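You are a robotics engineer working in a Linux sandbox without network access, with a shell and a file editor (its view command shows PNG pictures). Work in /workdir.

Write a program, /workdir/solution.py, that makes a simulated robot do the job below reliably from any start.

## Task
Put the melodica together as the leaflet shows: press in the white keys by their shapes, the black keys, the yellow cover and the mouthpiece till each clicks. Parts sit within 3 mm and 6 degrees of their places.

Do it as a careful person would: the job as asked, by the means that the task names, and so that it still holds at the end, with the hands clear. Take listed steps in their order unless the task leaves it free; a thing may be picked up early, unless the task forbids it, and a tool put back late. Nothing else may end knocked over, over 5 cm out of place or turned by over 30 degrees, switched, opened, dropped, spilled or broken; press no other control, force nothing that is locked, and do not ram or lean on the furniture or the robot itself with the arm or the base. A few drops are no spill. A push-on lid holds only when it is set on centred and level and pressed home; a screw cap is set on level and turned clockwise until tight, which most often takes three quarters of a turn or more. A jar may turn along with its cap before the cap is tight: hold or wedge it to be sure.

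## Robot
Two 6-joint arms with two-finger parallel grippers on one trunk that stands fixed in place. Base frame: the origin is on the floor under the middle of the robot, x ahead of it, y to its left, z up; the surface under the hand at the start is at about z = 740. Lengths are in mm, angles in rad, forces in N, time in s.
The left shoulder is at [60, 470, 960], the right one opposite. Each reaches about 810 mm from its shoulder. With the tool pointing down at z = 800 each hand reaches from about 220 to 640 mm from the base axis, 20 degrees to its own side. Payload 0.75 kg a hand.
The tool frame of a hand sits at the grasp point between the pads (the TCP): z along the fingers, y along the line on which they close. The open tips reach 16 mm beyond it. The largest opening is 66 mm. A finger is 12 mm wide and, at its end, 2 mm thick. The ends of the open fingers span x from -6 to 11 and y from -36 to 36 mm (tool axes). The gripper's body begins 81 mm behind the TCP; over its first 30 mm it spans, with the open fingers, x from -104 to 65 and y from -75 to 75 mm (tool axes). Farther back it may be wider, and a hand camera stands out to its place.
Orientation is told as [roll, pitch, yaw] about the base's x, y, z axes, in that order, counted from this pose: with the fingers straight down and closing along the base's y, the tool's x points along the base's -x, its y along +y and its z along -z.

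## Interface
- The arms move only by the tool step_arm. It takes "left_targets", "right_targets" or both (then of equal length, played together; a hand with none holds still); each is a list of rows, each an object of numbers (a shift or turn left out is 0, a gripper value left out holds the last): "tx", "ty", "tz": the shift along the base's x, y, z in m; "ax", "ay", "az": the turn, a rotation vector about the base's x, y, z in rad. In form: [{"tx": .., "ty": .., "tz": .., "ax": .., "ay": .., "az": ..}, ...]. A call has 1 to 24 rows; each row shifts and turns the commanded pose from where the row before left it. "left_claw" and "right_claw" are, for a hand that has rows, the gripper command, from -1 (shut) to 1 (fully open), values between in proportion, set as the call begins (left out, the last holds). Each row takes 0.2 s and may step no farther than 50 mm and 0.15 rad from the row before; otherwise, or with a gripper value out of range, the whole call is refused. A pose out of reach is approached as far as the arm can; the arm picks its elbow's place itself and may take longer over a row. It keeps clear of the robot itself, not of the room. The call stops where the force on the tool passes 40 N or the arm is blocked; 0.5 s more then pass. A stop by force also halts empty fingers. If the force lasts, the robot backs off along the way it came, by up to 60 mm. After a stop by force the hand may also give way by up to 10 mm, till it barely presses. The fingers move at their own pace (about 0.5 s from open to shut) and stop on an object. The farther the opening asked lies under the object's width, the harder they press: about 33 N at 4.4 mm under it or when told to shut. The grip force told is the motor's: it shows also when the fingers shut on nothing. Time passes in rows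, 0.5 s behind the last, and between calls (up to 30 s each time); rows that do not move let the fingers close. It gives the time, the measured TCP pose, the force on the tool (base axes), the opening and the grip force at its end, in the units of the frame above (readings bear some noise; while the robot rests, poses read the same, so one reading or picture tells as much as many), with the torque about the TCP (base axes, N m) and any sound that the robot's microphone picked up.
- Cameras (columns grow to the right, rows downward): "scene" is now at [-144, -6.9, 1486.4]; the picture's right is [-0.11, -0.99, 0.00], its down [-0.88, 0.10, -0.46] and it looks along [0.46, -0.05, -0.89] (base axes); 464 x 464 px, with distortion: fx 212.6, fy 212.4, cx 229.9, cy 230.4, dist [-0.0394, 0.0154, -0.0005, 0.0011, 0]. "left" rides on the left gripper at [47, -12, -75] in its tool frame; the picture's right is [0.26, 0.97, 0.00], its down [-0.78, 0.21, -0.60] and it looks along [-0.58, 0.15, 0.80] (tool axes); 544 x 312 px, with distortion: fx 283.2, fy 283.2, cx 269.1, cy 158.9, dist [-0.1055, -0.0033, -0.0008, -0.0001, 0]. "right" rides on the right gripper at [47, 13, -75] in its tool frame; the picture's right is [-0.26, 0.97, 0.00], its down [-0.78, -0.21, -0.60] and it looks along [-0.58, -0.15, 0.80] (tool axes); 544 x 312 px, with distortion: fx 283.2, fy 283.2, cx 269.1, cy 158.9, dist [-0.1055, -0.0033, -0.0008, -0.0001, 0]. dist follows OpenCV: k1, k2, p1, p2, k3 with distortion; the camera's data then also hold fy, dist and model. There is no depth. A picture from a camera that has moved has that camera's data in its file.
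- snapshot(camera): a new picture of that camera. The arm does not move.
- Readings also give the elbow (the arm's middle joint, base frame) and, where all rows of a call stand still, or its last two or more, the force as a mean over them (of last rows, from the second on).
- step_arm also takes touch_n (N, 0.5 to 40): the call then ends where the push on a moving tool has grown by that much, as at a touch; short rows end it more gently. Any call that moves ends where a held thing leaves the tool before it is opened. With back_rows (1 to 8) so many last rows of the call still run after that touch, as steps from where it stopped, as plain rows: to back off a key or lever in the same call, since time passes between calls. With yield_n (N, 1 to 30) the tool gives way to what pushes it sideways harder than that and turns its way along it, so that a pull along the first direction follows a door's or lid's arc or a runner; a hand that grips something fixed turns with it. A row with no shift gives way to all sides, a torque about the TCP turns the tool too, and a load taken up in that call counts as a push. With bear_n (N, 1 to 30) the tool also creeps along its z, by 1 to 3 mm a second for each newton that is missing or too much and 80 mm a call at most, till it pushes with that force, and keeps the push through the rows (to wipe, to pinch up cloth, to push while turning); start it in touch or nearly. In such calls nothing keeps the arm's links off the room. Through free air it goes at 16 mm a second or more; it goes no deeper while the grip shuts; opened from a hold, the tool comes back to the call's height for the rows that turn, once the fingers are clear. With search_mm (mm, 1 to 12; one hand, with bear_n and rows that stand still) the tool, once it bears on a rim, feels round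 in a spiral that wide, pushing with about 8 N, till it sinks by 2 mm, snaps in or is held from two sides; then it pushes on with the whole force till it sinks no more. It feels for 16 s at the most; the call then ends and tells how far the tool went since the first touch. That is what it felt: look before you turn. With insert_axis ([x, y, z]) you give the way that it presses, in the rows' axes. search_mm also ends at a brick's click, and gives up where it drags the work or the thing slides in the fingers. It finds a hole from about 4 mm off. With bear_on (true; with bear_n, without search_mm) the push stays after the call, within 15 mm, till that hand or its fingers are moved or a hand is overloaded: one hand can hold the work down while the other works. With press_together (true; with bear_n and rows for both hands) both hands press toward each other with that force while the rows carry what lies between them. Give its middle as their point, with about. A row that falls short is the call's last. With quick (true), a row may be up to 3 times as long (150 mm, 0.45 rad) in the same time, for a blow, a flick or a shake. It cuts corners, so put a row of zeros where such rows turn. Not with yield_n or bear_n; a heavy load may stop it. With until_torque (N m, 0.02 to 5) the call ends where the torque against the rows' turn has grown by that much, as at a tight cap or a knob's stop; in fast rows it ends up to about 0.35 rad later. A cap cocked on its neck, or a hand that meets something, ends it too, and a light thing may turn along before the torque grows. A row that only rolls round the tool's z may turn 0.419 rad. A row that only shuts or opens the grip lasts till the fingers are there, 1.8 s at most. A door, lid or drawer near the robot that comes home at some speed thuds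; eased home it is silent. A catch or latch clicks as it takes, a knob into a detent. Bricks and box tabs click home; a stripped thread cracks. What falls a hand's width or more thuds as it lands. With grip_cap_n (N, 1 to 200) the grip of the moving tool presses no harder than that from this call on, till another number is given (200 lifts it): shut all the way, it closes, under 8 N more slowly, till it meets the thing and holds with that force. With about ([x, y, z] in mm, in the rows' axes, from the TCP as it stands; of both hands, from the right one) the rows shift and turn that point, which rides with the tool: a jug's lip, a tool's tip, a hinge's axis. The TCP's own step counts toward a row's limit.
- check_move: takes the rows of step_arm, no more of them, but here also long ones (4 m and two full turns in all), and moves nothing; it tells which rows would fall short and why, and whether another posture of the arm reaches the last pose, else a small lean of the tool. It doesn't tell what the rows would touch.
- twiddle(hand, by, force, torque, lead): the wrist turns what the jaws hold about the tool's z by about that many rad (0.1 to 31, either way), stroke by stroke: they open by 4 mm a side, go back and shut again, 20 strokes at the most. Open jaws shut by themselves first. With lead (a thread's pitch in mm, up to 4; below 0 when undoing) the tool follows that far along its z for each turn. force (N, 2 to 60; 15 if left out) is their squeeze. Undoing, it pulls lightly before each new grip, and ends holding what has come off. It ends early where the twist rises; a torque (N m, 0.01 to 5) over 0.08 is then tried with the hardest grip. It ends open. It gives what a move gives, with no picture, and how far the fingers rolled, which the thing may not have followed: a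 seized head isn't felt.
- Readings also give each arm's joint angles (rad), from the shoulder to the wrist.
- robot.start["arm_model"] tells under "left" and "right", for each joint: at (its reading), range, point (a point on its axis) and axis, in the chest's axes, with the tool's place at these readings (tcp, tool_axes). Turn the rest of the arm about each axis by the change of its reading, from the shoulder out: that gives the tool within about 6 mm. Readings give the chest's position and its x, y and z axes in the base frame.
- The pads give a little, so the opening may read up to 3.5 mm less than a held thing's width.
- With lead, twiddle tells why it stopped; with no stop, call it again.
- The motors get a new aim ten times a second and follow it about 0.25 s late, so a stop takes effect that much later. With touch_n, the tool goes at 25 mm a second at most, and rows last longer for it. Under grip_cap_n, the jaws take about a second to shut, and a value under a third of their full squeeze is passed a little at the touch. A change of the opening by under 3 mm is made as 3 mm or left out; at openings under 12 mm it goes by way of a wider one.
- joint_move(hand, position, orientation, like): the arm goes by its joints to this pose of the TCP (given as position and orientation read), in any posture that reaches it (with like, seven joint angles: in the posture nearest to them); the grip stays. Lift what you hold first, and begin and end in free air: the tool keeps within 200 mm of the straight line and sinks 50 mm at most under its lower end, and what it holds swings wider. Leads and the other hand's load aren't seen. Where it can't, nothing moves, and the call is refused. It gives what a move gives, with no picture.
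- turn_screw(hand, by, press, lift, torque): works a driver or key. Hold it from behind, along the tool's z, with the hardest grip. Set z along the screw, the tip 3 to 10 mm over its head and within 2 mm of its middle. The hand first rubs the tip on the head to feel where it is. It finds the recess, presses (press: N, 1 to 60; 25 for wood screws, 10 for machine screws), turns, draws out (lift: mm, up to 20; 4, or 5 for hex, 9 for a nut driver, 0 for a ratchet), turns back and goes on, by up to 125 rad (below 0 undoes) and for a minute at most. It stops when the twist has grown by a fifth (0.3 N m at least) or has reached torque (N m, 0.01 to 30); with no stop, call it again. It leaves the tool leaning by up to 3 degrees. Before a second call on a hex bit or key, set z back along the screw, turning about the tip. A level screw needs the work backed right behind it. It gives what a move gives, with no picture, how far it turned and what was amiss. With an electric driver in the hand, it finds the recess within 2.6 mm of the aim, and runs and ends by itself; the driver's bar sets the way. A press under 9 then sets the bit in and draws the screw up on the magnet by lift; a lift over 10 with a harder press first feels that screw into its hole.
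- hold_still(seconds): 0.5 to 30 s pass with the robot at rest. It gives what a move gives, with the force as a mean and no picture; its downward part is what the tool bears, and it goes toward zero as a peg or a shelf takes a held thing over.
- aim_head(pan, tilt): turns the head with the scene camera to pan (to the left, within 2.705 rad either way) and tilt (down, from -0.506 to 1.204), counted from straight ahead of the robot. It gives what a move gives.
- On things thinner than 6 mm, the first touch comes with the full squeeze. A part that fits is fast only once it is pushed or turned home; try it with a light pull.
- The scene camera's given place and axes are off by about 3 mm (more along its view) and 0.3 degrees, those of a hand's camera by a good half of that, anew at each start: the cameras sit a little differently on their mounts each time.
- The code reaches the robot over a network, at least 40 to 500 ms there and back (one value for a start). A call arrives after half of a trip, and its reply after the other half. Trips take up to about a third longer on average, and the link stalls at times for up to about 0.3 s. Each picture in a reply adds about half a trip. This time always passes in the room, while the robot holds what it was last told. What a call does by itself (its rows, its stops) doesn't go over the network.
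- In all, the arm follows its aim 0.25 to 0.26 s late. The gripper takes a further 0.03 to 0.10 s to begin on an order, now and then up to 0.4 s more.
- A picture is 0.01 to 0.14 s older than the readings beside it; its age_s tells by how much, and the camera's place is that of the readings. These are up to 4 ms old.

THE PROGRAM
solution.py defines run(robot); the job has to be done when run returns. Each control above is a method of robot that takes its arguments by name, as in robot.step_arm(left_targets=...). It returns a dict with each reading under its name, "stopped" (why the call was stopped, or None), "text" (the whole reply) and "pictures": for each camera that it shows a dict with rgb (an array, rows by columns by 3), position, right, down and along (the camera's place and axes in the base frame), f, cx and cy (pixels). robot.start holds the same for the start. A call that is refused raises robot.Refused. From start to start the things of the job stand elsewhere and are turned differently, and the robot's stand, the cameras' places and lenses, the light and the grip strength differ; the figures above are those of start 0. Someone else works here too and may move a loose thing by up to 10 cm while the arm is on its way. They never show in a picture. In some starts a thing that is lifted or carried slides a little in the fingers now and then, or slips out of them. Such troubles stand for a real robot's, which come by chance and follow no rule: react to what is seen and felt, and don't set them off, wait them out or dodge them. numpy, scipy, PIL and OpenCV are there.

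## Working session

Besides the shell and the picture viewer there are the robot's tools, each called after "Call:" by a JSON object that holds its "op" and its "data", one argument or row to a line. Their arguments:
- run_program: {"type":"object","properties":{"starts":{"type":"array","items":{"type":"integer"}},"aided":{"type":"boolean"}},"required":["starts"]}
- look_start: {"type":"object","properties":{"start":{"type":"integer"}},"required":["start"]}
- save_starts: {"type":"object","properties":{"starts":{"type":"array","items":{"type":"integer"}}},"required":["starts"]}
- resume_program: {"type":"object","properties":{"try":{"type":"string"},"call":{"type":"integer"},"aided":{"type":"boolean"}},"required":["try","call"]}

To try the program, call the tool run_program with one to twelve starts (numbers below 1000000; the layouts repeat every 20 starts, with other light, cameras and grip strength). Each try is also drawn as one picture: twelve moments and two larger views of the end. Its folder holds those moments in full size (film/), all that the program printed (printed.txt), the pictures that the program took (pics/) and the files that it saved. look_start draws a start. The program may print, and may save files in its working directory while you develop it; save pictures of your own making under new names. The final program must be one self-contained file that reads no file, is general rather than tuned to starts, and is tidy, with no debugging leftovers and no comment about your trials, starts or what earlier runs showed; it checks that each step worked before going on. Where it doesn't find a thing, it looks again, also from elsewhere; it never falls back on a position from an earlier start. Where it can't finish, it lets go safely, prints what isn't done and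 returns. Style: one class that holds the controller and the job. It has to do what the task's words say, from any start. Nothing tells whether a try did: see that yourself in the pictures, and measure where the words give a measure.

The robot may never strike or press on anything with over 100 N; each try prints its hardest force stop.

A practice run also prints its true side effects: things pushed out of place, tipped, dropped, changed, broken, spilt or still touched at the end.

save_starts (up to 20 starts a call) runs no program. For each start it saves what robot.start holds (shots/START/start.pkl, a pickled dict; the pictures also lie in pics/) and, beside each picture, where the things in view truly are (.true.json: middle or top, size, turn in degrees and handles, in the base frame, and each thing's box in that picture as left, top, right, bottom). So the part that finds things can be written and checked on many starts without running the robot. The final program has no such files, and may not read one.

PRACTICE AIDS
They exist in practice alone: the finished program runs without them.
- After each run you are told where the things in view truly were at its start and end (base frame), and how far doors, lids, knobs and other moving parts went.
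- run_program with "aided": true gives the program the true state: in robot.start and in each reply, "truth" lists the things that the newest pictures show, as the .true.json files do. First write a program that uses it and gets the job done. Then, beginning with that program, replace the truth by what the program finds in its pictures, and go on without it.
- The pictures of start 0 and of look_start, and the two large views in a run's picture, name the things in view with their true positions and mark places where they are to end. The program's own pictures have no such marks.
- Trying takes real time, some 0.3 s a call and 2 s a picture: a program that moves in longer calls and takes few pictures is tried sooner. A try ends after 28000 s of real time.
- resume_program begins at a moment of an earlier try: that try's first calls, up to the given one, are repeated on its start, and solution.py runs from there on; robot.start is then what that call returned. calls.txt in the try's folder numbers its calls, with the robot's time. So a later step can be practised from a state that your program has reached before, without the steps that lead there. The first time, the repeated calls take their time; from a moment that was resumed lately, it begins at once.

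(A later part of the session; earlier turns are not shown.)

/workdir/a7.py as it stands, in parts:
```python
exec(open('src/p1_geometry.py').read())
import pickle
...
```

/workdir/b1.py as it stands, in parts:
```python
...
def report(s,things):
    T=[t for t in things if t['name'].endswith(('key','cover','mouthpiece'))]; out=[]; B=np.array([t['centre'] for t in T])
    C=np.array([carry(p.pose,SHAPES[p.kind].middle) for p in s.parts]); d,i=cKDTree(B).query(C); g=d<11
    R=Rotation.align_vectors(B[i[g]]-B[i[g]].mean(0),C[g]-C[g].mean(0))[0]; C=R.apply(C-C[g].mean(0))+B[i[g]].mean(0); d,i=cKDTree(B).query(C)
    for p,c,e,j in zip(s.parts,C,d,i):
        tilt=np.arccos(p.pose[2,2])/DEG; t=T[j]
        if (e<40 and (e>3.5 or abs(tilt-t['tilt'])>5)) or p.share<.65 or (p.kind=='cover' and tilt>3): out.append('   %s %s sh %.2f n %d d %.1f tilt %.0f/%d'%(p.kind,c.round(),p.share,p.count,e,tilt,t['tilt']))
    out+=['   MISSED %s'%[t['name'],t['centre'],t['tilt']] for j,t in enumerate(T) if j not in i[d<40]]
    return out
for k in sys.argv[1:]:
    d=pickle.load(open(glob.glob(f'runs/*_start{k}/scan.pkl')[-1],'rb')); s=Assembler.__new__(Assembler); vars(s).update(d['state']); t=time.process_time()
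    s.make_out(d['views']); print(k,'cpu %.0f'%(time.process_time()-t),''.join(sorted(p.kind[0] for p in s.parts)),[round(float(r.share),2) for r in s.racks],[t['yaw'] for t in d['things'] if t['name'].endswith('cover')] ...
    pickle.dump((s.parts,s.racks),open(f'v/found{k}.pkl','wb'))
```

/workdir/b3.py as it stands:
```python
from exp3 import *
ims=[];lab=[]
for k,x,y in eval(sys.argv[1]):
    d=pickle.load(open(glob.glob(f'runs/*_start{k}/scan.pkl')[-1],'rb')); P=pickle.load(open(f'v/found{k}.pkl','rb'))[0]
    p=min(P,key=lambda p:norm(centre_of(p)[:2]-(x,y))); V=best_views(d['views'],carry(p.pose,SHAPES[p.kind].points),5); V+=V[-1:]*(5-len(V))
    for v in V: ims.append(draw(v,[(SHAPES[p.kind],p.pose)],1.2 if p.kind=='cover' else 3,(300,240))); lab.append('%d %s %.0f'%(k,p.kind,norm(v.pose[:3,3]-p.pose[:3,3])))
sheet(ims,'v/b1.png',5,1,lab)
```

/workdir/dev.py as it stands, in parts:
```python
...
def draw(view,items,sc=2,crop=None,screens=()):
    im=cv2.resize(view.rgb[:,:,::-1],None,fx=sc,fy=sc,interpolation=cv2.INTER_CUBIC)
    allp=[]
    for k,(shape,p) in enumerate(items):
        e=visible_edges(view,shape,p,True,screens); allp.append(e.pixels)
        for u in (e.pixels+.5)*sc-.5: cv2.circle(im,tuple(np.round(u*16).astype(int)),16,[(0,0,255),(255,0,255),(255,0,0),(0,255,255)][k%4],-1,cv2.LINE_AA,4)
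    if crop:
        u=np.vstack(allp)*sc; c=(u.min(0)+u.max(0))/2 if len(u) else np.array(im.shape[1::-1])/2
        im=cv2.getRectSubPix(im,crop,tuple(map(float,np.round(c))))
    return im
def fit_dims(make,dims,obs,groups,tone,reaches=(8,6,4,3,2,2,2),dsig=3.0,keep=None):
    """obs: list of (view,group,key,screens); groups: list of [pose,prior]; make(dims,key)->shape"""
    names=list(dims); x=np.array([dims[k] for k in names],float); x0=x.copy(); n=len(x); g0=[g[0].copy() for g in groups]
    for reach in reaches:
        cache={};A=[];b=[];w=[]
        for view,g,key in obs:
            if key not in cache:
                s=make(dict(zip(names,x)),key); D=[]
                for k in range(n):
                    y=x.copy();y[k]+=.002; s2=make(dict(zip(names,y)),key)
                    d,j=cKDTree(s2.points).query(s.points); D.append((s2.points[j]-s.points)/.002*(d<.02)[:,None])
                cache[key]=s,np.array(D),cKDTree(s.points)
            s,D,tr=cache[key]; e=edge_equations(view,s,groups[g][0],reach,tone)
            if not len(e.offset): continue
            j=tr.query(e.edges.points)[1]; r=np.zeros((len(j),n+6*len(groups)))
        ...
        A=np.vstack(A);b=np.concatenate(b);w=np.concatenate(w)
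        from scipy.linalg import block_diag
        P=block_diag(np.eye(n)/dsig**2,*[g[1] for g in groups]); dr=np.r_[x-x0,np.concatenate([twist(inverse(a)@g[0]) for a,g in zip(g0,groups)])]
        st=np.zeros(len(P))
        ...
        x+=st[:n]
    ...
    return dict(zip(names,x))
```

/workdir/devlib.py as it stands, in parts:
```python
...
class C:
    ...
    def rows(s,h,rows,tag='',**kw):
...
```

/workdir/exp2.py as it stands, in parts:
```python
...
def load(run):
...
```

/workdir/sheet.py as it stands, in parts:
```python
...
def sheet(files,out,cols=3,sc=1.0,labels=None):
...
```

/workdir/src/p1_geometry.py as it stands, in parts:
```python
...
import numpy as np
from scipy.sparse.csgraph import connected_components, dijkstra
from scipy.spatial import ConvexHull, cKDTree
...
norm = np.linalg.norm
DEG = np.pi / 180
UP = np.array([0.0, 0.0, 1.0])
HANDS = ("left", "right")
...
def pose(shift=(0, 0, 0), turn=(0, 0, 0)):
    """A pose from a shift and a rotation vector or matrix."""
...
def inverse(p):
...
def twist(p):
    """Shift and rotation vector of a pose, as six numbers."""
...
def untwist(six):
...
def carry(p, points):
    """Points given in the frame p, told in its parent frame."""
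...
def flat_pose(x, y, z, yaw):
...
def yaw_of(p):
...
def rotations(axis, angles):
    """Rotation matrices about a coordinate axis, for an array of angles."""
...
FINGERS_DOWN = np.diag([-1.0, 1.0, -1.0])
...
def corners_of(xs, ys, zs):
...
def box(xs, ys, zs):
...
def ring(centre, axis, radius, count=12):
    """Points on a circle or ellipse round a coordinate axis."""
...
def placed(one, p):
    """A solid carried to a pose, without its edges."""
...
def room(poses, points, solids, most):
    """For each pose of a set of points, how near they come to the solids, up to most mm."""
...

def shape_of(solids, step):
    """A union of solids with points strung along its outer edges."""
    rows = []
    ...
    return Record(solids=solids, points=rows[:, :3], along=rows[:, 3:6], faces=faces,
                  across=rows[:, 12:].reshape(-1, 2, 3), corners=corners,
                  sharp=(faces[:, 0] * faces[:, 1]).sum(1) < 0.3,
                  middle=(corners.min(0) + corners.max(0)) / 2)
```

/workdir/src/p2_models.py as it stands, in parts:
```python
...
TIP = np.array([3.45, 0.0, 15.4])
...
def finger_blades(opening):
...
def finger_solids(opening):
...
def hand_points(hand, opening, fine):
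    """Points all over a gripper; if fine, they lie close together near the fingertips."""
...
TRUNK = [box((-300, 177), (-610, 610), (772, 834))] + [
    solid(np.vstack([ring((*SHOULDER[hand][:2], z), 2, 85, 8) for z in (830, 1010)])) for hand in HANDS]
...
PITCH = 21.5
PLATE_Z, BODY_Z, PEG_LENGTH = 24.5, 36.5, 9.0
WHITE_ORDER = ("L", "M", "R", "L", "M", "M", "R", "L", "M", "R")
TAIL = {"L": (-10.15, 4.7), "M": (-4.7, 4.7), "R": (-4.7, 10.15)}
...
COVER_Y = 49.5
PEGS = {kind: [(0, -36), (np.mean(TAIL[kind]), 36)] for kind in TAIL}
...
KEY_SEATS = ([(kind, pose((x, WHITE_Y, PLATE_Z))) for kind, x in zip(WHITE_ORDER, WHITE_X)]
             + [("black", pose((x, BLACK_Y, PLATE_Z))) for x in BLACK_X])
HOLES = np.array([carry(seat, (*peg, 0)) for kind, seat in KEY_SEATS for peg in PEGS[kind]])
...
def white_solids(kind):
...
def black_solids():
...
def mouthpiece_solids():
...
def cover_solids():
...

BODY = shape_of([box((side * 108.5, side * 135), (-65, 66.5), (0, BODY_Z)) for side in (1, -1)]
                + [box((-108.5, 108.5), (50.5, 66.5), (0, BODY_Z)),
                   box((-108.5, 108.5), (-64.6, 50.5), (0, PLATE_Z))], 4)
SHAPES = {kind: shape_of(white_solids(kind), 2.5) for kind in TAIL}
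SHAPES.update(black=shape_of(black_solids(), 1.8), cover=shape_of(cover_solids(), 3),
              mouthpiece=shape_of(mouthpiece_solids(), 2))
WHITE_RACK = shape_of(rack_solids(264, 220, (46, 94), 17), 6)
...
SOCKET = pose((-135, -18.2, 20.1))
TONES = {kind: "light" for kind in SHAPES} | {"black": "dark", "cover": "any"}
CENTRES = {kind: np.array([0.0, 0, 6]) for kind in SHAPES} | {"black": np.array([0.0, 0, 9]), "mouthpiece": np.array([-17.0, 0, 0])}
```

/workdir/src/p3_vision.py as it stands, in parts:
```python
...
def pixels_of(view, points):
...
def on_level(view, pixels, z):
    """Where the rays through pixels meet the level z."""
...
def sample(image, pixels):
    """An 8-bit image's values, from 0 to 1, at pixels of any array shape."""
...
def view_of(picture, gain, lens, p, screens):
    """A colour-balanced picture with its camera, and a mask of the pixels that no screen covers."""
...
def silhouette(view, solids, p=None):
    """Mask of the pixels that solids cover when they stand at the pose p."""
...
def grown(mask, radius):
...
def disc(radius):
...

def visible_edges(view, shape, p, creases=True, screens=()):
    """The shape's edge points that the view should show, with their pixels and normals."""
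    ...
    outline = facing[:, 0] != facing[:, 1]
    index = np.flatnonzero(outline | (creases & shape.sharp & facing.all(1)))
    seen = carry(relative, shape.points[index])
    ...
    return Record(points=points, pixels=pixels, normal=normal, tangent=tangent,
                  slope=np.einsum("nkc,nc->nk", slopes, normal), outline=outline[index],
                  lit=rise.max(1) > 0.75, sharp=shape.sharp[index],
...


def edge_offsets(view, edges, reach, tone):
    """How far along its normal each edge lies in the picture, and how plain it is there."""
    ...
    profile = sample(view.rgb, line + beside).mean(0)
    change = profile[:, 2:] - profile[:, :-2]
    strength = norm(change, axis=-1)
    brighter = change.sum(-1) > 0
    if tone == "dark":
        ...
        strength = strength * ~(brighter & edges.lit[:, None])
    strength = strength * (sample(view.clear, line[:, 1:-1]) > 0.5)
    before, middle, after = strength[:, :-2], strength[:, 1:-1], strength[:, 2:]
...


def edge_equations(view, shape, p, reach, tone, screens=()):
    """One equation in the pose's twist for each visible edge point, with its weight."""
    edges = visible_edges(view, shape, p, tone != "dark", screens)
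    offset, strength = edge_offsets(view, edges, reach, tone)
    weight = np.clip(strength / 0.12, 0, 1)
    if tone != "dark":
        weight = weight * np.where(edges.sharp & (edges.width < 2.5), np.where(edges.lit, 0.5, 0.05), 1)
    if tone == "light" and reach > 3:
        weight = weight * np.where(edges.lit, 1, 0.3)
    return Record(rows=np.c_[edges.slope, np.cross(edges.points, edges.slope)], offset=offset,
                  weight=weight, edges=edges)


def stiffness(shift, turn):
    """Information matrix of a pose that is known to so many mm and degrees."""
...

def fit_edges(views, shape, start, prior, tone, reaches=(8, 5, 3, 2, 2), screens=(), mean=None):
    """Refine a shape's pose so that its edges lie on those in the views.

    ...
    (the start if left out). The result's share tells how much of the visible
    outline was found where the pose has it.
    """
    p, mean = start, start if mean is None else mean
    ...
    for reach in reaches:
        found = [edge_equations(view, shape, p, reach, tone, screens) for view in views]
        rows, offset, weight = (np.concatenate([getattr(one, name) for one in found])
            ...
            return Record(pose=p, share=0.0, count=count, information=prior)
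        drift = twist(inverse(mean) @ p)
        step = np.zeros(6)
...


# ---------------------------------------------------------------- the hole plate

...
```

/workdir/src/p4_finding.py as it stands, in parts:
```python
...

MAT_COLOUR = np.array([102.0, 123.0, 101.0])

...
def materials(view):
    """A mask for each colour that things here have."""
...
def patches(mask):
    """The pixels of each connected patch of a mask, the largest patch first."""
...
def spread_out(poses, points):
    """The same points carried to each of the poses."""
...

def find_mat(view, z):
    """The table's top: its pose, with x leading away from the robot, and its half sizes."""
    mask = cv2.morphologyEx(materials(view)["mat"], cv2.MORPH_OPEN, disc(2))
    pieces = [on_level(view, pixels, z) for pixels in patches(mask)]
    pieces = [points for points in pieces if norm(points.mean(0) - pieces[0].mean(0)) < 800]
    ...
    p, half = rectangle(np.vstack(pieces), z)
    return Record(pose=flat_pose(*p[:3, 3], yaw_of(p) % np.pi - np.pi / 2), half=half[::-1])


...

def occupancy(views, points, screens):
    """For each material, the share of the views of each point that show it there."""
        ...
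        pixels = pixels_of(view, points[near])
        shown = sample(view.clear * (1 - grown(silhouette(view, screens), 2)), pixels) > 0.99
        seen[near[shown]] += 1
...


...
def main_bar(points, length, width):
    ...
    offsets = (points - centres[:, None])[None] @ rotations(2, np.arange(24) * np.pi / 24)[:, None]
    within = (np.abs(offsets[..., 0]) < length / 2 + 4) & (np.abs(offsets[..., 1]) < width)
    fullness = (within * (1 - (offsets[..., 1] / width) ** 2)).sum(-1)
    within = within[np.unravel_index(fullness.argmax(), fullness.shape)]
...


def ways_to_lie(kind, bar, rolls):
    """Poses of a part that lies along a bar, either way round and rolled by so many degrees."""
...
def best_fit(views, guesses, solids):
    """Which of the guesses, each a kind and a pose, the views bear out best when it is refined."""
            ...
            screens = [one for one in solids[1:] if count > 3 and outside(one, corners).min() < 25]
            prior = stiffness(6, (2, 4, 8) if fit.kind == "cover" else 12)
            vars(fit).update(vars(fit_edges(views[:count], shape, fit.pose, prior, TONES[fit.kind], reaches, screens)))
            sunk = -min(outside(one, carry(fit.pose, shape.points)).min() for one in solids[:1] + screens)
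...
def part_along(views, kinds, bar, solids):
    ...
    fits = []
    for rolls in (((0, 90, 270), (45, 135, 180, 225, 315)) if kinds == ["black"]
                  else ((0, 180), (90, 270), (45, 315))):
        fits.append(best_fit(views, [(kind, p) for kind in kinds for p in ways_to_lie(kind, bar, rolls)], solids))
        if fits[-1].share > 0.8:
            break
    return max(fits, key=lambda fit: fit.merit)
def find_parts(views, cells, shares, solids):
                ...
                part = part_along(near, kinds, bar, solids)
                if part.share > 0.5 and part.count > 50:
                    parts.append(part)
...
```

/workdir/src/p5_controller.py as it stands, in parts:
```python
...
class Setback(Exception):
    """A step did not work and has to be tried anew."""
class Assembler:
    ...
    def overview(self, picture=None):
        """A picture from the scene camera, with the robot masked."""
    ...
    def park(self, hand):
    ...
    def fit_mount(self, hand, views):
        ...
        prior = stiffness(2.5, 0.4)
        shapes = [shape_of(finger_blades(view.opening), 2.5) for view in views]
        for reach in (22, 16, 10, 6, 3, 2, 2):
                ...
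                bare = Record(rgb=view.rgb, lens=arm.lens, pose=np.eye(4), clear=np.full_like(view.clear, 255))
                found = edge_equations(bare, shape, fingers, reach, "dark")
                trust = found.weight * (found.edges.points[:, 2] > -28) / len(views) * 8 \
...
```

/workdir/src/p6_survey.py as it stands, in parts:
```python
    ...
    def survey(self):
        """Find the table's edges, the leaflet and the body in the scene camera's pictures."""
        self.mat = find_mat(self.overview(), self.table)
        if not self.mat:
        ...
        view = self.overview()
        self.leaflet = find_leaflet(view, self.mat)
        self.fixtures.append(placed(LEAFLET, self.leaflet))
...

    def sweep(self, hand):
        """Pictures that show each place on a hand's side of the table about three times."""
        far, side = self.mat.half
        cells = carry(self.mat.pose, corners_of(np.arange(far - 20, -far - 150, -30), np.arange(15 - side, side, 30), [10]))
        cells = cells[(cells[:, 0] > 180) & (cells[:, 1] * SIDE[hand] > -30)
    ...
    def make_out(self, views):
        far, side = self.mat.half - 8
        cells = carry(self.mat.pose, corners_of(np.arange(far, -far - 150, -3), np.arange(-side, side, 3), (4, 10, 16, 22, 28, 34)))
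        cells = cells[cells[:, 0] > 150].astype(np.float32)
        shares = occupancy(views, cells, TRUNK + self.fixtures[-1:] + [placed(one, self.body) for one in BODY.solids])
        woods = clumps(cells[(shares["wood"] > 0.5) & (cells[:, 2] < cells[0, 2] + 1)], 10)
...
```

View /workdir/v/b1.png

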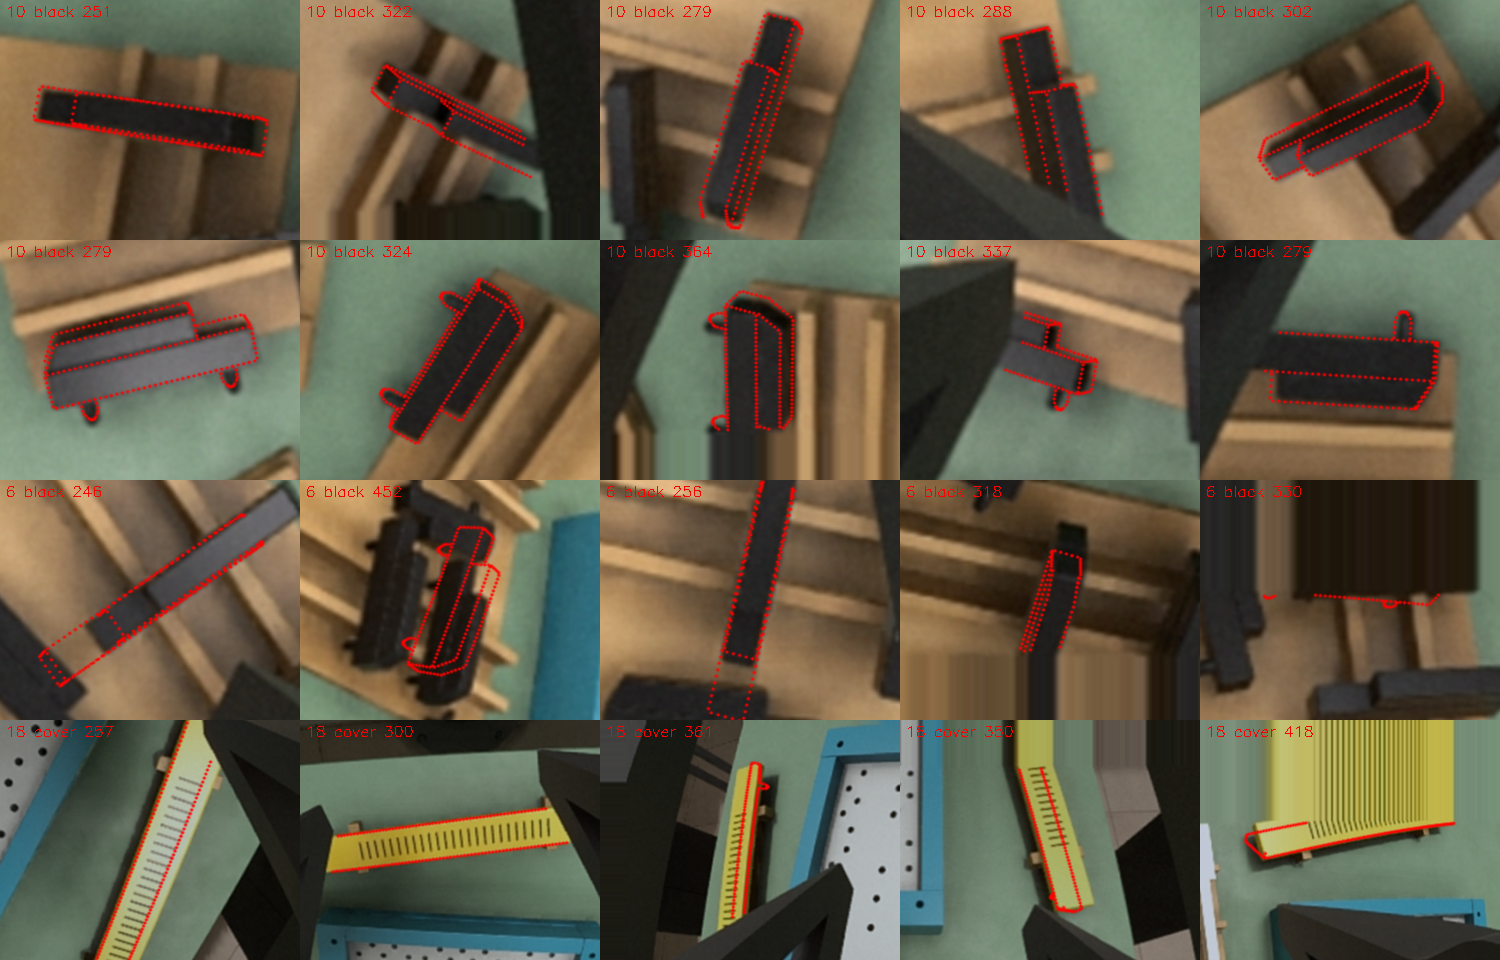

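```bash
cd /workdir && python - <<'E'
s=open('src/p3_vision.py').read()
s=s.replace('''    change = profile[:, 2:] - profile[:, :-2]
''','''    if tone == "yellow":
        yellow = np.clip(profile[..., :2].min(-1) - 1.5 * profile[..., 2], 0, 0.25) - 1e-4 * steps
        profile = np.maximum.accumulate(yellow[:, ::-1, None], 1)[:, ::-1]
    change = profile[:, 2:] - profile[:, :-2]
''')
s=s.replace("strength = norm(change, axis=-1)\n","strength = norm(change, axis=-1) + 1e-6\n").replace(" - 1e-4 * steps","")
s=s.replace('''p, tone != "dark", screens)''','''p, tone in ("light", "any"), screens)''').replace('''    if tone != "dark":
        weight''','''    if tone in ("light", "any"):
        weight''')
a=s.index('        drift = twist(inverse(mean) @ p)'); b=s.index('# ---------------------------------------------------------------- the hole plate')
s=s[:a]+'''        rows = np.hstack([rows, block_diag(*[one.edges.normal for one in found])])
        known = block_diag(prior, np.eye(2 * len(views)) * (6 if len(views) > 1 else 1e6))
        drift = np.r_[twist(inverse(mean) @ p), np.zeros(2 * len(views))]
        step = np.zeros(len(drift))
        for scale in np.maximum(reach * np.array([0.6, 0.4, 0.25, 0.2]), 0.4):
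            trust = weight / (1 + ((offset - rows @ step) / scale) ** 2) ** 2 / max(scale, 0.6) ** 2
            information = known + rows.T @ (rows * trust[:, None])
            step = np.linalg.solve(information, rows.T @ (trust * offset) - known @ drift)
        p = p @ untwist(step[:6])
        share = np.mean((weight > 0) * np.exp(-0.5 * ((offset - rows @ step) / 0.9) ** 2))
    return Record(pose=p, share=share, count=count, information=information[:6, :6])


'''+s[b:]
s=s.replace('''    outline was found where the pose has it.
''','''    outline was found where the pose has it. Each of several views may be off
    by a pixel or so against the others.
''')
open('src/p3_vision.py','w').write(s)
s=open('src/p1_geometry.py').read()
s=s.replace('from scipy.sparse.cs','from scipy.linalg import block_diag\nfrom scipy.sparse.cs')
open('src/p1_geometry.py','w').write(s)
s=open('src/p4_finding.py').read()
s=s.replace('''    return Record(pose=flat_pose(*p[:3, 3], yaw_of(p) % np.pi - np.pi / 2), half=half[::-1])''','''    unseen = max(TABLE_DEPTH / 2 - half[1], 0)
    return Record(pose=flat_pose(*p[:3, 3], yaw_of(p) % np.pi - np.pi / 2) @ pose((-unseen, 0, 0)),
                  half=half[::-1] + (unseen, 0))''')
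s=s.replace('''def find_mat(view, z):''','''def find_mat(views, z):''').replace('''    mask = cv2.morphologyEx(materials(view)["mat"], cv2.MORPH_OPEN, disc(2))
    pieces = [on_level(view, pixels, z) for pixels in patches(mask)]''','''    pieces = [on_level(view, pixels, z) for view in views
              for pixels in patches(cv2.morphologyEx(materials(view)["mat"], cv2.MORPH_OPEN, disc(2)))]''')
s=s.replace('MAT_COLOUR = ','TABLE_DEPTH = 660.0\nMAT_COLOUR = ')
s=s.replace('''def occupancy(views, points, screens):''','''def occupancy(views, points, ground, screens):''').replace('''        shown = sample(view.clear * (1 - grown(silhouette(view, screens), 2)), pixels) > 0.99''','''        shown = sample(view.clear * silhouette(view, ground) * (1 - grown(silhouette(view, screens), 3)), pixels) > 0.99''')
s=s.replace('''    within = (np.abs(offsets[..., 0]) < length / 2 + 4) & (np.abs(offsets[..., 1]) < width)
    fullness = (within * (1 - (offsets[..., 1] / width) ** 2)).sum(-1)''','''    within = (np.abs(offsets[..., 0]) < length / 2 + 2) & (np.abs(offsets[..., 1]) < width)
    fullness = (within * (1 - (offsets[..., 1] / width) ** 2) ** 4).sum(-1)''')
s=s.replace('''    for rolls in (((0, 90, 270), (45, 135, 180, 225, 315)) if kinds == ["black"]
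                  else ((0, 180), (90, 270), (45, 315))):
        fits.append(best_fit(views, [(kind, p) for kind in kinds for p in ways_to_lie(kind, bar, rolls)], solids))
        if fits[-1].share > 0.8:
            break''','''    usual, odd = ((0, 90, 270), (45, 135, 180, 225, 315)) if kinds == ["black"] else ((0, 180), (45, 90, 270, 315))
    for rolls, slides in ((usual, [0]), (odd, [0]), (usual, (-14, 14))):
        fits.append(best_fit(views, [(kind, p) for kind in kinds for slide in slides
                                     for p in ways_to_lie(kind, bar @ pose((0, slide, 0)), rolls)], solids))
        if fits[-1].share > 0.82:
            break''')
s=s.replace("part.share > 0.5 and","part.share > 0.55 and")
open('src/p4_finding.py','w').write(s)
s=open('src/p2_models.py').read()
s=s.replace('"cover": "any"','"cover": "yellow"')
open('src/p2_models.py','w').write(s)
s=open('src/p6_survey.py').read()
a=s.index('        self.mat = find_mat'); b=s.index('        self.leaflet = ')
s=s[:a]+'''        first = self.overview()
        self.mark_out([first])
        for hand in HANDS:
            self.park(hand)
        view = self.overview()
        self.mark_out([first, view])
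'''+s[b:]
s=s.replace('''    def sweep(''','''    def mark_out(self, views):
        """Find the table, and keep the arms off the walls beyond its far and right edges."""
        self.mat = find_mat(views, self.table)
        if not self.mat:
            raise Setback("the table was not found")
        far, side = self.mat.half + 5
        self.fixtures = TRUNK + [placed(box(xs, ys, (0, 1200)), self.mat.pose) for xs, ys in (
            ((far, far + 500), (-1500, 1500)), ((-1500, far + 500), (-side - 500, -side)))]

    def sweep(''')
s=s.replace("-far - 150","-far").replace("self.mat.half - 8","self.mat.half - 16")
s=s.replace("        shares = occupancy(views, cells, TRUNK","""        top = [placed(box((x, x + far), (y, y + side / 2), (-1, 0)), self.mat.pose)
               for x in (-far, 0) for y in side * np.arange(-1, 1, 0.5)]
        shares = occupancy(views, cells, top, TRUNK""")
open('src/p6_survey.py','w').write(s)
s=open('b1.py').read()
s=s.replace("t=time.process_time()\n","t=time.process_time(); s.mat=find_mat([d['over']],740)\n")
open('b1.py','w').write(s)
E
python b1.py 2 5 6 9 10 > v/o1 2>&1 & python b1.py 11 14 15 17 18 > v/o2 2>&1; wait; cat v/o1 v/o2
```

```text
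2 cpu 18 LLLMMMMRRRbbbbbbbcm [0.65, 0.83] []
   cover [304.  -3. 756.] sh 0.87 n 604 d 257.7 tilt 5/0
5 cpu 26 LLLLMMMMRRRbbbbbbbbcm [0.59, 0.83] []
   cover [290. -29. 755.] sh 0.91 n 667 d 225.8 tilt 7/0
   black [574. 434. 749.] sh 0.80 n 458 d 1.2 tilt 106/90
   L [611.  89. 753.] sh 0.57 n 673 d 191.1 tilt 1/90
6 cpu 24 LLLMMMMRRRbbbbbbbcm [0.67, 0.82] []
   cover [304. -29. 755.] sh 0.91 n 757 d 205.6 tilt 8/0
   black [430. 219. 762.] sh 0.65 n 510 d 1.4 tilt 9/0
9 cpu 20 LLLMMMMRRRbbbbbbbcm [0.67, 0.9] []
   cover [301. -49. 756.] sh 0.92 n 671 d 218.6 tilt 6/0
10 cpu 17 LLLMMMMRRRbbbbbbbcm [0.65, 0.82] []
   cover [274.  26. 754.] sh 0.91 n 615 d 213.7 tilt 5/0
   black [592. 492. 747.] sh 0.72 n 512 d 2.2 tilt 84/90
   black [667. 255. 743.] sh 0.72 n 584 d 2.5 tilt 96/90
   black [366. 299. 748.] sh 0.66 n 483 d 2.3 tilt 79/90
   black [416. 185. 764.] sh 0.61 n 509 d 1.8 tilt 3/0
11 cpu 21 LLLMMMMRRRbbbbbbbcm [0.63, 0.85] []
   cover [ 283. -140.  753.] sh 0.71 n 705 d 195.4 tilt 8/0
14 cpu 17 LLLMMMMRRRbbbbbbbcm [0.61, 0.84] []
   cover [244. -65. 755.] sh 0.89 n 651 d 204.1 tilt 5/90
   L [ 301. -468.  757.] sh 0.63 n 407 d 4.3 tilt 7/0
   MISSED ['white melodica key', [313.0, -497.0, 758.0], 0]
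15 cpu 18 LLLMMMMRRRbbbbbbbcm [0.63, 0.76] []
   cover [229.  63. 754.] sh 0.91 n 686 d 215.1 tilt 3/90
17 cpu 28 LLLMMMMRRRbbbbbbbcm [0.63, 0.86] []
   cover [266. -39. 754.] sh 0.92 n 655 d 219.4 tilt 7/0
18 cpu 23 LLLMMMMRRRbbbbbbbcmm [0.63, 0.82] []
   cover [278. -53. 755.] sh 0.80 n 612 d 196.2 tilt 10/0
   mouthpiece [ 335. -263.  742.] sh 0.63 n 53 d 26.9 tilt 4/0
```

```bash
cd /workdir && cat > b4.py <<'E'
from exp3 import *
ims=[]
d=pickle.load(open('runs/006_start0/log.pkl','rb')); V=[v for v in d['views'] if v.tag.startswith('cover')]
for v in V:
    v.rgb=np.clip(v.rgb.astype(float)*255*.9,0,255).astype(np.uint8); v.clear=view_of(dict(rgb=v.rgb),1,v.lens,v.pose,[placed(o,v.tool) for o in finger_solids(66)]).clear
f=fit_edges(V,SHAPES['cover'],flat_pose(269,1,754,-94*DEG),stiffness(6,5),'yellow',(14,9,6,3,2,2)); print(f.share,twist(f.pose)*U,np.arccos(f.pose[2,2])/DEG)
sheet([draw(v,[(SHAPES['cover'],f.pose)],1.6) for v in V[1::2][:4]],'v/b1.png',2,1)
E
python b4.py
```

```text
0.8204673991543111 [269.56   2.19 754.11   0.64  -0.76 -94.18] 0.8806384340974474
```

View /workdir/v/b1.png

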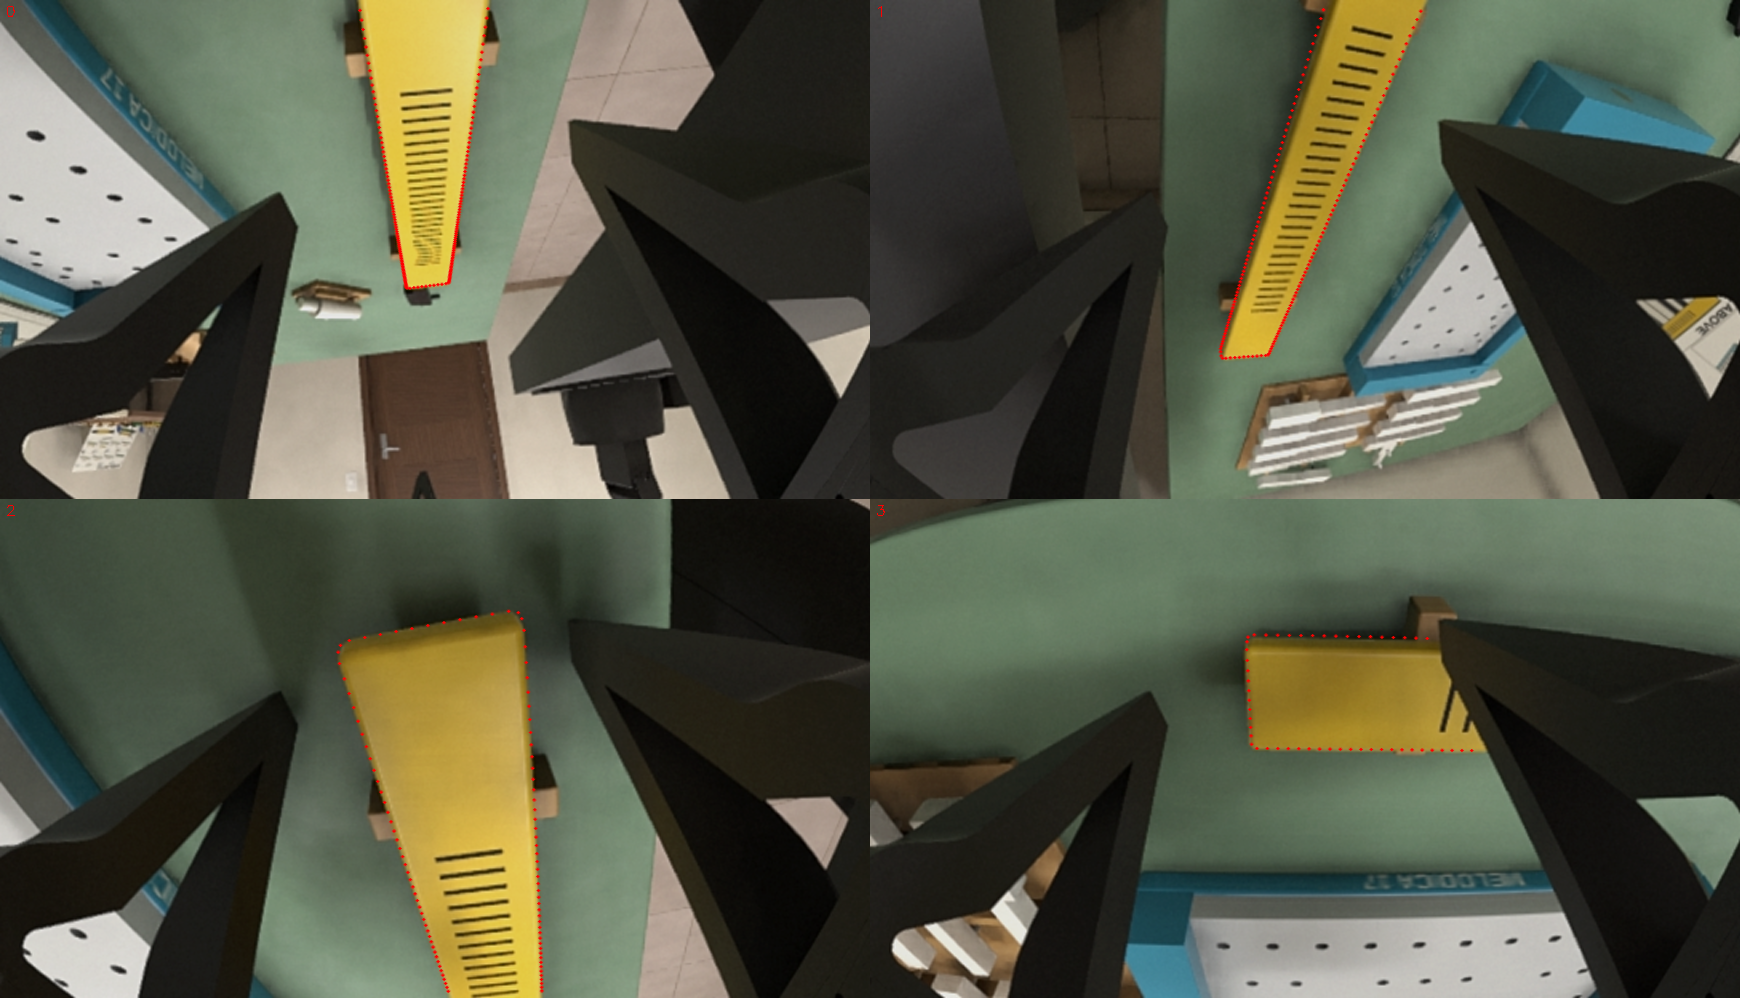

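```bash
cd /workdir && cat >> b4.py <<'E'
for v in V:
    X,Y=np.meshgrid(np.arange(-130,130,.25),np.arange(-14,14,.25)); px=pixels_of(v,carry(f.pose,np.stack([X,Y,X*0+8],-1))); ok=sample(v.clear,px)>.99; r=sample(v.rgb,px)[...,0]
    m=ok&(r<.6*np.median(r[ok]))
    if m.sum()>50: print(np.percentile(X[m],[.2,99.8]),np.percentile(Y[m],[1,99]),X[ok].min(),X[ok].max())
E
python b4.py; grep -l "hinge cover" shots/*/pics/*.true.json | while read f; do python -c "
import json,sys
print('$f'[6:8],[(t['yaw']) for t in json.load(open('$f'))['things'] if t['name']=='hinge cover'],end='; ')"; done
```

```text
0.8204673991543111 [269.56   2.19 754.11   0.64  -0.76 -94.18] 0.8806384340974474
[-61.   74.5] [-8.25  6.5 ] -130.0 82.5
[-48.5   80.25] [-7.25  7.5 ] -130.0 113.75
[-60.25  67.75] [-7.    7.75] -66.5 129.75
[-80.25  68.  ] [-6.5   8.25] -92.5 129.75
[-67.   80.5] [-7.25  6.75] -70.0 129.75
[ 4.5  80.25] [-7.25  8.  ] 0.25 129.75
[66.  80.5] [-6.25  8.25] 58.0 129.75
[73.   80.75] [-3.   8.5] 68.5 129.75
[66.5  81.25] [-7.75  7.59] 64.25 129.75
```

```bash
cd /workdir
python - <<'E'
s=open('src/p1_geometry.py').read()
s=s.replace('''def shape_of(solids, step):
    """A union of solids with points strung along its outer edges."""''','''PLAIN, LIGHT, DARK, YELLOW = range(4)


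def shape_of(solids, step, tone=PLAIN):
    """A union of solids with points strung along its outer edges; the tone tells how these show."""''')
s=s.replace('''corners=corners,
                  sharp=(faces[:, 0] * faces[:, 1]).sum(1) < 0.3,
                  middle=(corners.min(0) + corners.max(0)) / 2)
''','''corners=corners,
                  sharp=(faces[:, 0] * faces[:, 1]).sum(1) < 0.3, tone=np.full(len(rows), tone))


def joined(members):
    """One shape made of several, each given with its pose."""
    fields = {name: np.concatenate([carry(p, getattr(shape, name)) for shape, p in members])
              for name in ("points", "corners")}
    for name in ("along", "faces", "across"):
        fields[name] = np.concatenate([getattr(shape, name) @ p[:3, :3].T for shape, p in members])
    for name in ("sharp", "tone"):
        fields[name] = np.concatenate([getattr(shape, name) for shape, _ in members])
    return Record(solids=[placed(one, p) for shape, p in members for one in shape.solids], **fields)
''')
open('src/p1_geometry.py','w').write(s)

s=open('src/p2_models.py').read()
s=s.replace('white_solids(kind), 2.5)','white_solids(kind), 2.5, LIGHT)').replace('black_solids(), 1.8)','black_solids(), 1.8, DARK)').replace('cover_solids(), 3)','cover_solids(), 3, YELLOW)').replace('mouthpiece_solids(), 2)','mouthpiece_solids(), 2, LIGHT)')
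s=s[:s.index('TONES =')]+s[s.index('CENTRES ='):]
s=s.replace('''BODY = shape_of(''','''def hole_rims(centres):
    """The rims of holes in a level face, as a shape."""
    outward = np.tile(ring((0, 0, 0), 2, 1, 8), (len(centres), 1))
    points, up = np.repeat(centres, 8, 0) + HOLE_RADIUS * outward, np.tile(UP, (len(outward), 1))
    return Record(solids=[], points=points, corners=points, along=np.cross(up, outward),
                  faces=np.stack([up, -outward], 1), across=9 * np.stack([outward, -up], 1),
                  sharp=np.ones(len(points), bool), tone=np.full(len(points), LIGHT))


BODY = shape_of(''')
s=s.replace('PEG_LENGTH = 24.5, 36.5, 9.0','PEG_LENGTH, HOLE_RADIUS = 24.5, 36.5, 9.0, 2.7')
s+='''JOB = KEY_SEATS + [("cover", pose((0, COVER_Y, BODY_Z))), ("mouthpiece", SOCKET)]
RIMS = hole_rims(np.vstack([HOLES, [(x, COVER_Y, BODY_Z) for x, _ in PEGS["cover"]]]))
# The turns that leave a part as it is, and the way that it goes into its seat.
SYMMETRY = {kind: np.eye(4)[None] for kind in SHAPES} | {
    "cover": np.array([np.eye(4), pose(turn=np.pi * UP)]),
    "mouthpiece": np.array([pose(turn=(turn * DEG, 0, 0)) for turn in range(0, 360, 20)])}
INWARD = {kind: -UP for kind in SHAPES} | {"mouthpiece": np.array([1.0, 0, 0])}
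'''
open('src/p2_models.py','w').write(s)

s=open('src/p3_vision.py').read()
s=s.replace('def visible_edges(view, shape, p, creases=True, screens=()):','def visible_edges(view, shape, p, screens=()):').replace('(creases & shape.sharp','((shape.tone <= LIGHT) & shape.sharp').replace('outline=outline[index],','tone=shape.tone[index],')
s=s.replace('def edge_offsets(view, edges, reach, tone):','def edge_offsets(view, edges, reach):')
a=s.index('    if tone == "yellow":'); b=s.index('    strength = strength * (sample(view.clear')
s=s[:a]+'''    yellow = profile[edges.tone == YELLOW]
    yellow = np.clip((yellow[..., :2].min(-1) - 1.3 * yellow[..., 2]) / (yellow[..., 1] + 0.25), 0, 0.45)
    profile[edges.tone == YELLOW] = np.maximum.accumulate(yellow[:, ::-1, None], 1)[:, ::-1]
    change = profile[:, 2:] - profile[:, :-2]
    brighter, tone = change.sum(-1) > 0, edges.tone[:, None]
    strength = 1e-6 + norm(change, axis=-1) * np.where(
        tone == DARK, brighter * np.clip(0.3 / (profile[:, :-2].max(-1) + 0.02), 0.4, 1.6),
        ~((tone == LIGHT) & brighter & edges.lit[:, None]))
'''+s[b:]
a=s.index('def edge_equations'); b=s.index('    return Record(rows=np.c_')
s=s[:a]+'''def edge_equations(view, shape, p, reach, screens=()):
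    """One equation in the pose's twist for each visible edge point, with its weight."""
    edges = visible_edges(view, shape, p, screens)
    offset, strength = edge_offsets(view, edges, reach)
    weight = np.clip(strength / 0.12, 0, 1)
    weight *= np.where((edges.tone <= LIGHT) & edges.sharp & (edges.width < 2.5), np.where(edges.lit, 0.5, 0.05), 1)
    weight *= np.where((edges.tone == LIGHT) & ~edges.lit & (reach > 3), 0.3, 1)
'''+s[b:]
s=s.replace('prior, tone, reaches','prior, reaches').replace('reach, tone, screens)','reach, screens)')
open('src/p3_vision.py','w').write(s)
s=open('src/p4_finding.py').read()
s=s.replace('TONES[fit.kind], ','').replace('(2, 4, 8) if','(0.1, 1, 8) if')
open('src/p4_finding.py','w').write(s)
s=open('src/p5_controller.py').read()
s=s.replace('finger_blades(view.opening), 2.5)','finger_blades(view.opening), 2.5, DARK)').replace('reach, "dark")','reach)')
open('src/p5_controller.py','w').write(s)
s=open('dev.py').read()
s=s.replace('p,True,screens','p,screens').replace('reach,tone)','reach)')
open('dev.py','w').write(s)
s=open('b1.py').read()
s=s.replace('SHAPES[p.kind].middle','(SHAPES[p.kind].corners.min(0)+SHAPES[p.kind].corners.max(0))/2')
open('b1.py','w').write(s)
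E
cat > src/p4g_grasps.py <<'E'


# ---------------------------------------------------------------- grasps

# Where fingers can hold a part: the axis that they close along, and the block between them.
BLOCKS = {kind: [(0, ((-10.15, 10.15), (-56, -11.1), (0, 12))), (0, (TAIL[kind], (-11.1, 56), (0, 12))),
                 (2, ((-10.15, 10.15), (-33, -11.1), (0, 12))), (2, ((-10.15, 10.15), (-56, -39), (0, 12))),
                 (2, (TAIL[kind], (-11.1, 56), (0, 12)))] for kind in TAIL}
BLOCKS.update(black=[(0, ((-4.6, 4.6), (-31, 16), (0, 21))), (0, ((-4.9, 4.9), (14, 33), (0, 12))),
                     (2, ((-4.6, 4.6), (-19, 16), (0, 21)))],
              cover=[(1, ((-50, 50), (-16, 16), (0, 8)))],
              mouthpiece=[(1, ((-15, 1), (-10, 10), (-5, 5))), (1, ((-42, -20), (-8, 8), (-5, 5)))])
PAD = np.array([(x, 0, z) for z in np.arange(-9.5, 0) for x in np.linspace(-4.5, 4.5, 7)])


def block_grasps(axis, limits):
    """Tool poses that have the fingertips on a block's two faces, and the share of the pad in touch."""
    low, high = np.array(limits, float).T
    stations = [np.linspace(a + 7, b - 7, min(round((b - a - 14) / 8), 6) + 1) if b - a > 21.5
                else np.linspace(a + 2, b - 2, round((b - a - 4) / 2.7) + 1) for a, b in limits]
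    stations[axis] = [(low[axis] + high[axis]) / 2]
    down = FINGERS_DOWN if axis == 1 else np.roll(np.eye(3), axis - 1, 0)
    turns = rotations(axis, np.arange(0, 360, 15) * DEG)[:, None] @ down @ rotations(2, [0, np.pi])
    tips = np.array([pose(tip, turn) for tip in corners_of(*stations) for turn in turns.reshape(-1, 3, 3)])
    pads = spread_out(tips, PAD)
    return tips @ pose(-TIP), ((pads >= low) & (pads <= high)).all(-1).mean(1)


@functools.lru_cache(None)
def grasps_of(kind):
    """The ways to hold a part: tool poses in its frame, with the width held and a cost for a poor hold."""
    poses, widths, flaws = [], [], []
    for axis, limits in BLOCKS[kind]:
        tools, touch = block_grasps(axis, limits)
        width = np.ptp(limits[axis])
        tools, touch = tools[touch > 0.42], touch[touch > 0.42]
        if kind == "mouthpiece":
            tools, touch = tools[tools[:, 2, 2] < -0.7], touch[tools[:, 2, 2] < -0.7]
        gap = np.minimum(*(room(tools, hand_points("left", round(width + more), True), SHAPES[kind].solids, 2) for more in (5, 12)))
        for turn in SYMMETRY[kind] if kind == "mouthpiece" else [np.eye(4)]:
            poses.append(turn @ tools[gap > 1.7])
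            widths.append(np.full(len(poses[-1]), width))
            flaws.append(12 * np.maximum(0.78 - touch[gap > 1.7], 0))
    return Record(poses=np.concatenate(poses), widths=np.concatenate(widths), flaws=np.concatenate(flaws))
E
python b1.py 6 10 11 18 ; python - <<'E'
from exp3 import *
for k in SHAPES:
    t=time.time(); g=grasps_of(k); print(k,len(g.poses),np.unique(g.widths,return_counts=True),time.time()-t)
print(len(hand_points('left',20,True)),len(hand_points('left',20,False)))
t=time.time(); hand_points('left',21,True); print(time.time()-t)
E
```

```text
L 3563 (array([12.  , 14.85, 20.3 ]), array([2002,  829,  732])) 0.7515997886657715
M 3178 (array([ 9.4, 12. , 20.3]), array([ 830, 1616,  732])) 0.46764278411865234
R 3563 (array([12.  , 14.85, 20.3 ]), array([2002,  829,  732])) 0.4142024517059326
black 2662 (array([ 9.2,  9.8, 21. ]), array([1524,  908,  230])) 0.4130876064300537
cover 232 (array([32]), array([232])) 0.13871264457702637
mouthpiece 3024 (array([16, 20]), array([1008, 2016])) 0.08223533630371094
1403 261
6.9141387939453125e-06Traceback (most recent call last):
  File "/workdir/b1.py", line 13, in <module>
    s.make_out(d['views']); print(k,'cpu %.0f'%(time.process_time()-t),''.join(sorted(p.kind[0] for p in s.parts)),[round(float(r.share),2) for r in s.racks],[t['yaw'] for t in d['things'] if t['name'].endswith('cover')]); print(*report(s,d['things']),sep='\n')
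    ~~~~~~~~~~^^^^^^^^^^^^
  File "<all>", line 1519, in make_out
    racks = [find_rack(views, wood, self.table) for wood in woods[:2] if len(wood) > 1200]
             ~~~~~~~~~^^^^^^^^^^^^^^^^^^^^^^^^^
  File "<all>", line 865, in find_rack
    fit = fit_edges(views, shape, start, stiffness((10, 10, 0.5), (0.2, 0.2, 5)), "any", (12, 8, 5, 3, 2))
  File "<all>", line 628, in fit_edges
    found = [edge_equations(view, shape, p, reach, screens) for view in views]
             ~~~~~~~~~~~~~~^^^^^^^^^^^^^^^^^^^^^^^^^^^^^^^^
  File "<all>", line 603, in edge_equations
    edges = visible_edges(view, shape, p, screens)
  File "<all>", line 563, in visible_edges
    index = index[~hidden(carry(p, shape.points[index]), view.pose[:3, 3], screens, 0.6)]
                   ~~~~~~^^^^^^^^^^^^^^^^^^^^^^^^^^^^^^^^^^^^^^^^^^^^^^^^^^^^^^^^^^^^^^^
  File "<all>", line 270, in hidden
    near = points @ one.planes[:, :3].T + one.planes[:, 3] - grow
                    ^^^^^^^^^^
AttributeError: 'int' object has no attribute 'planes'
```

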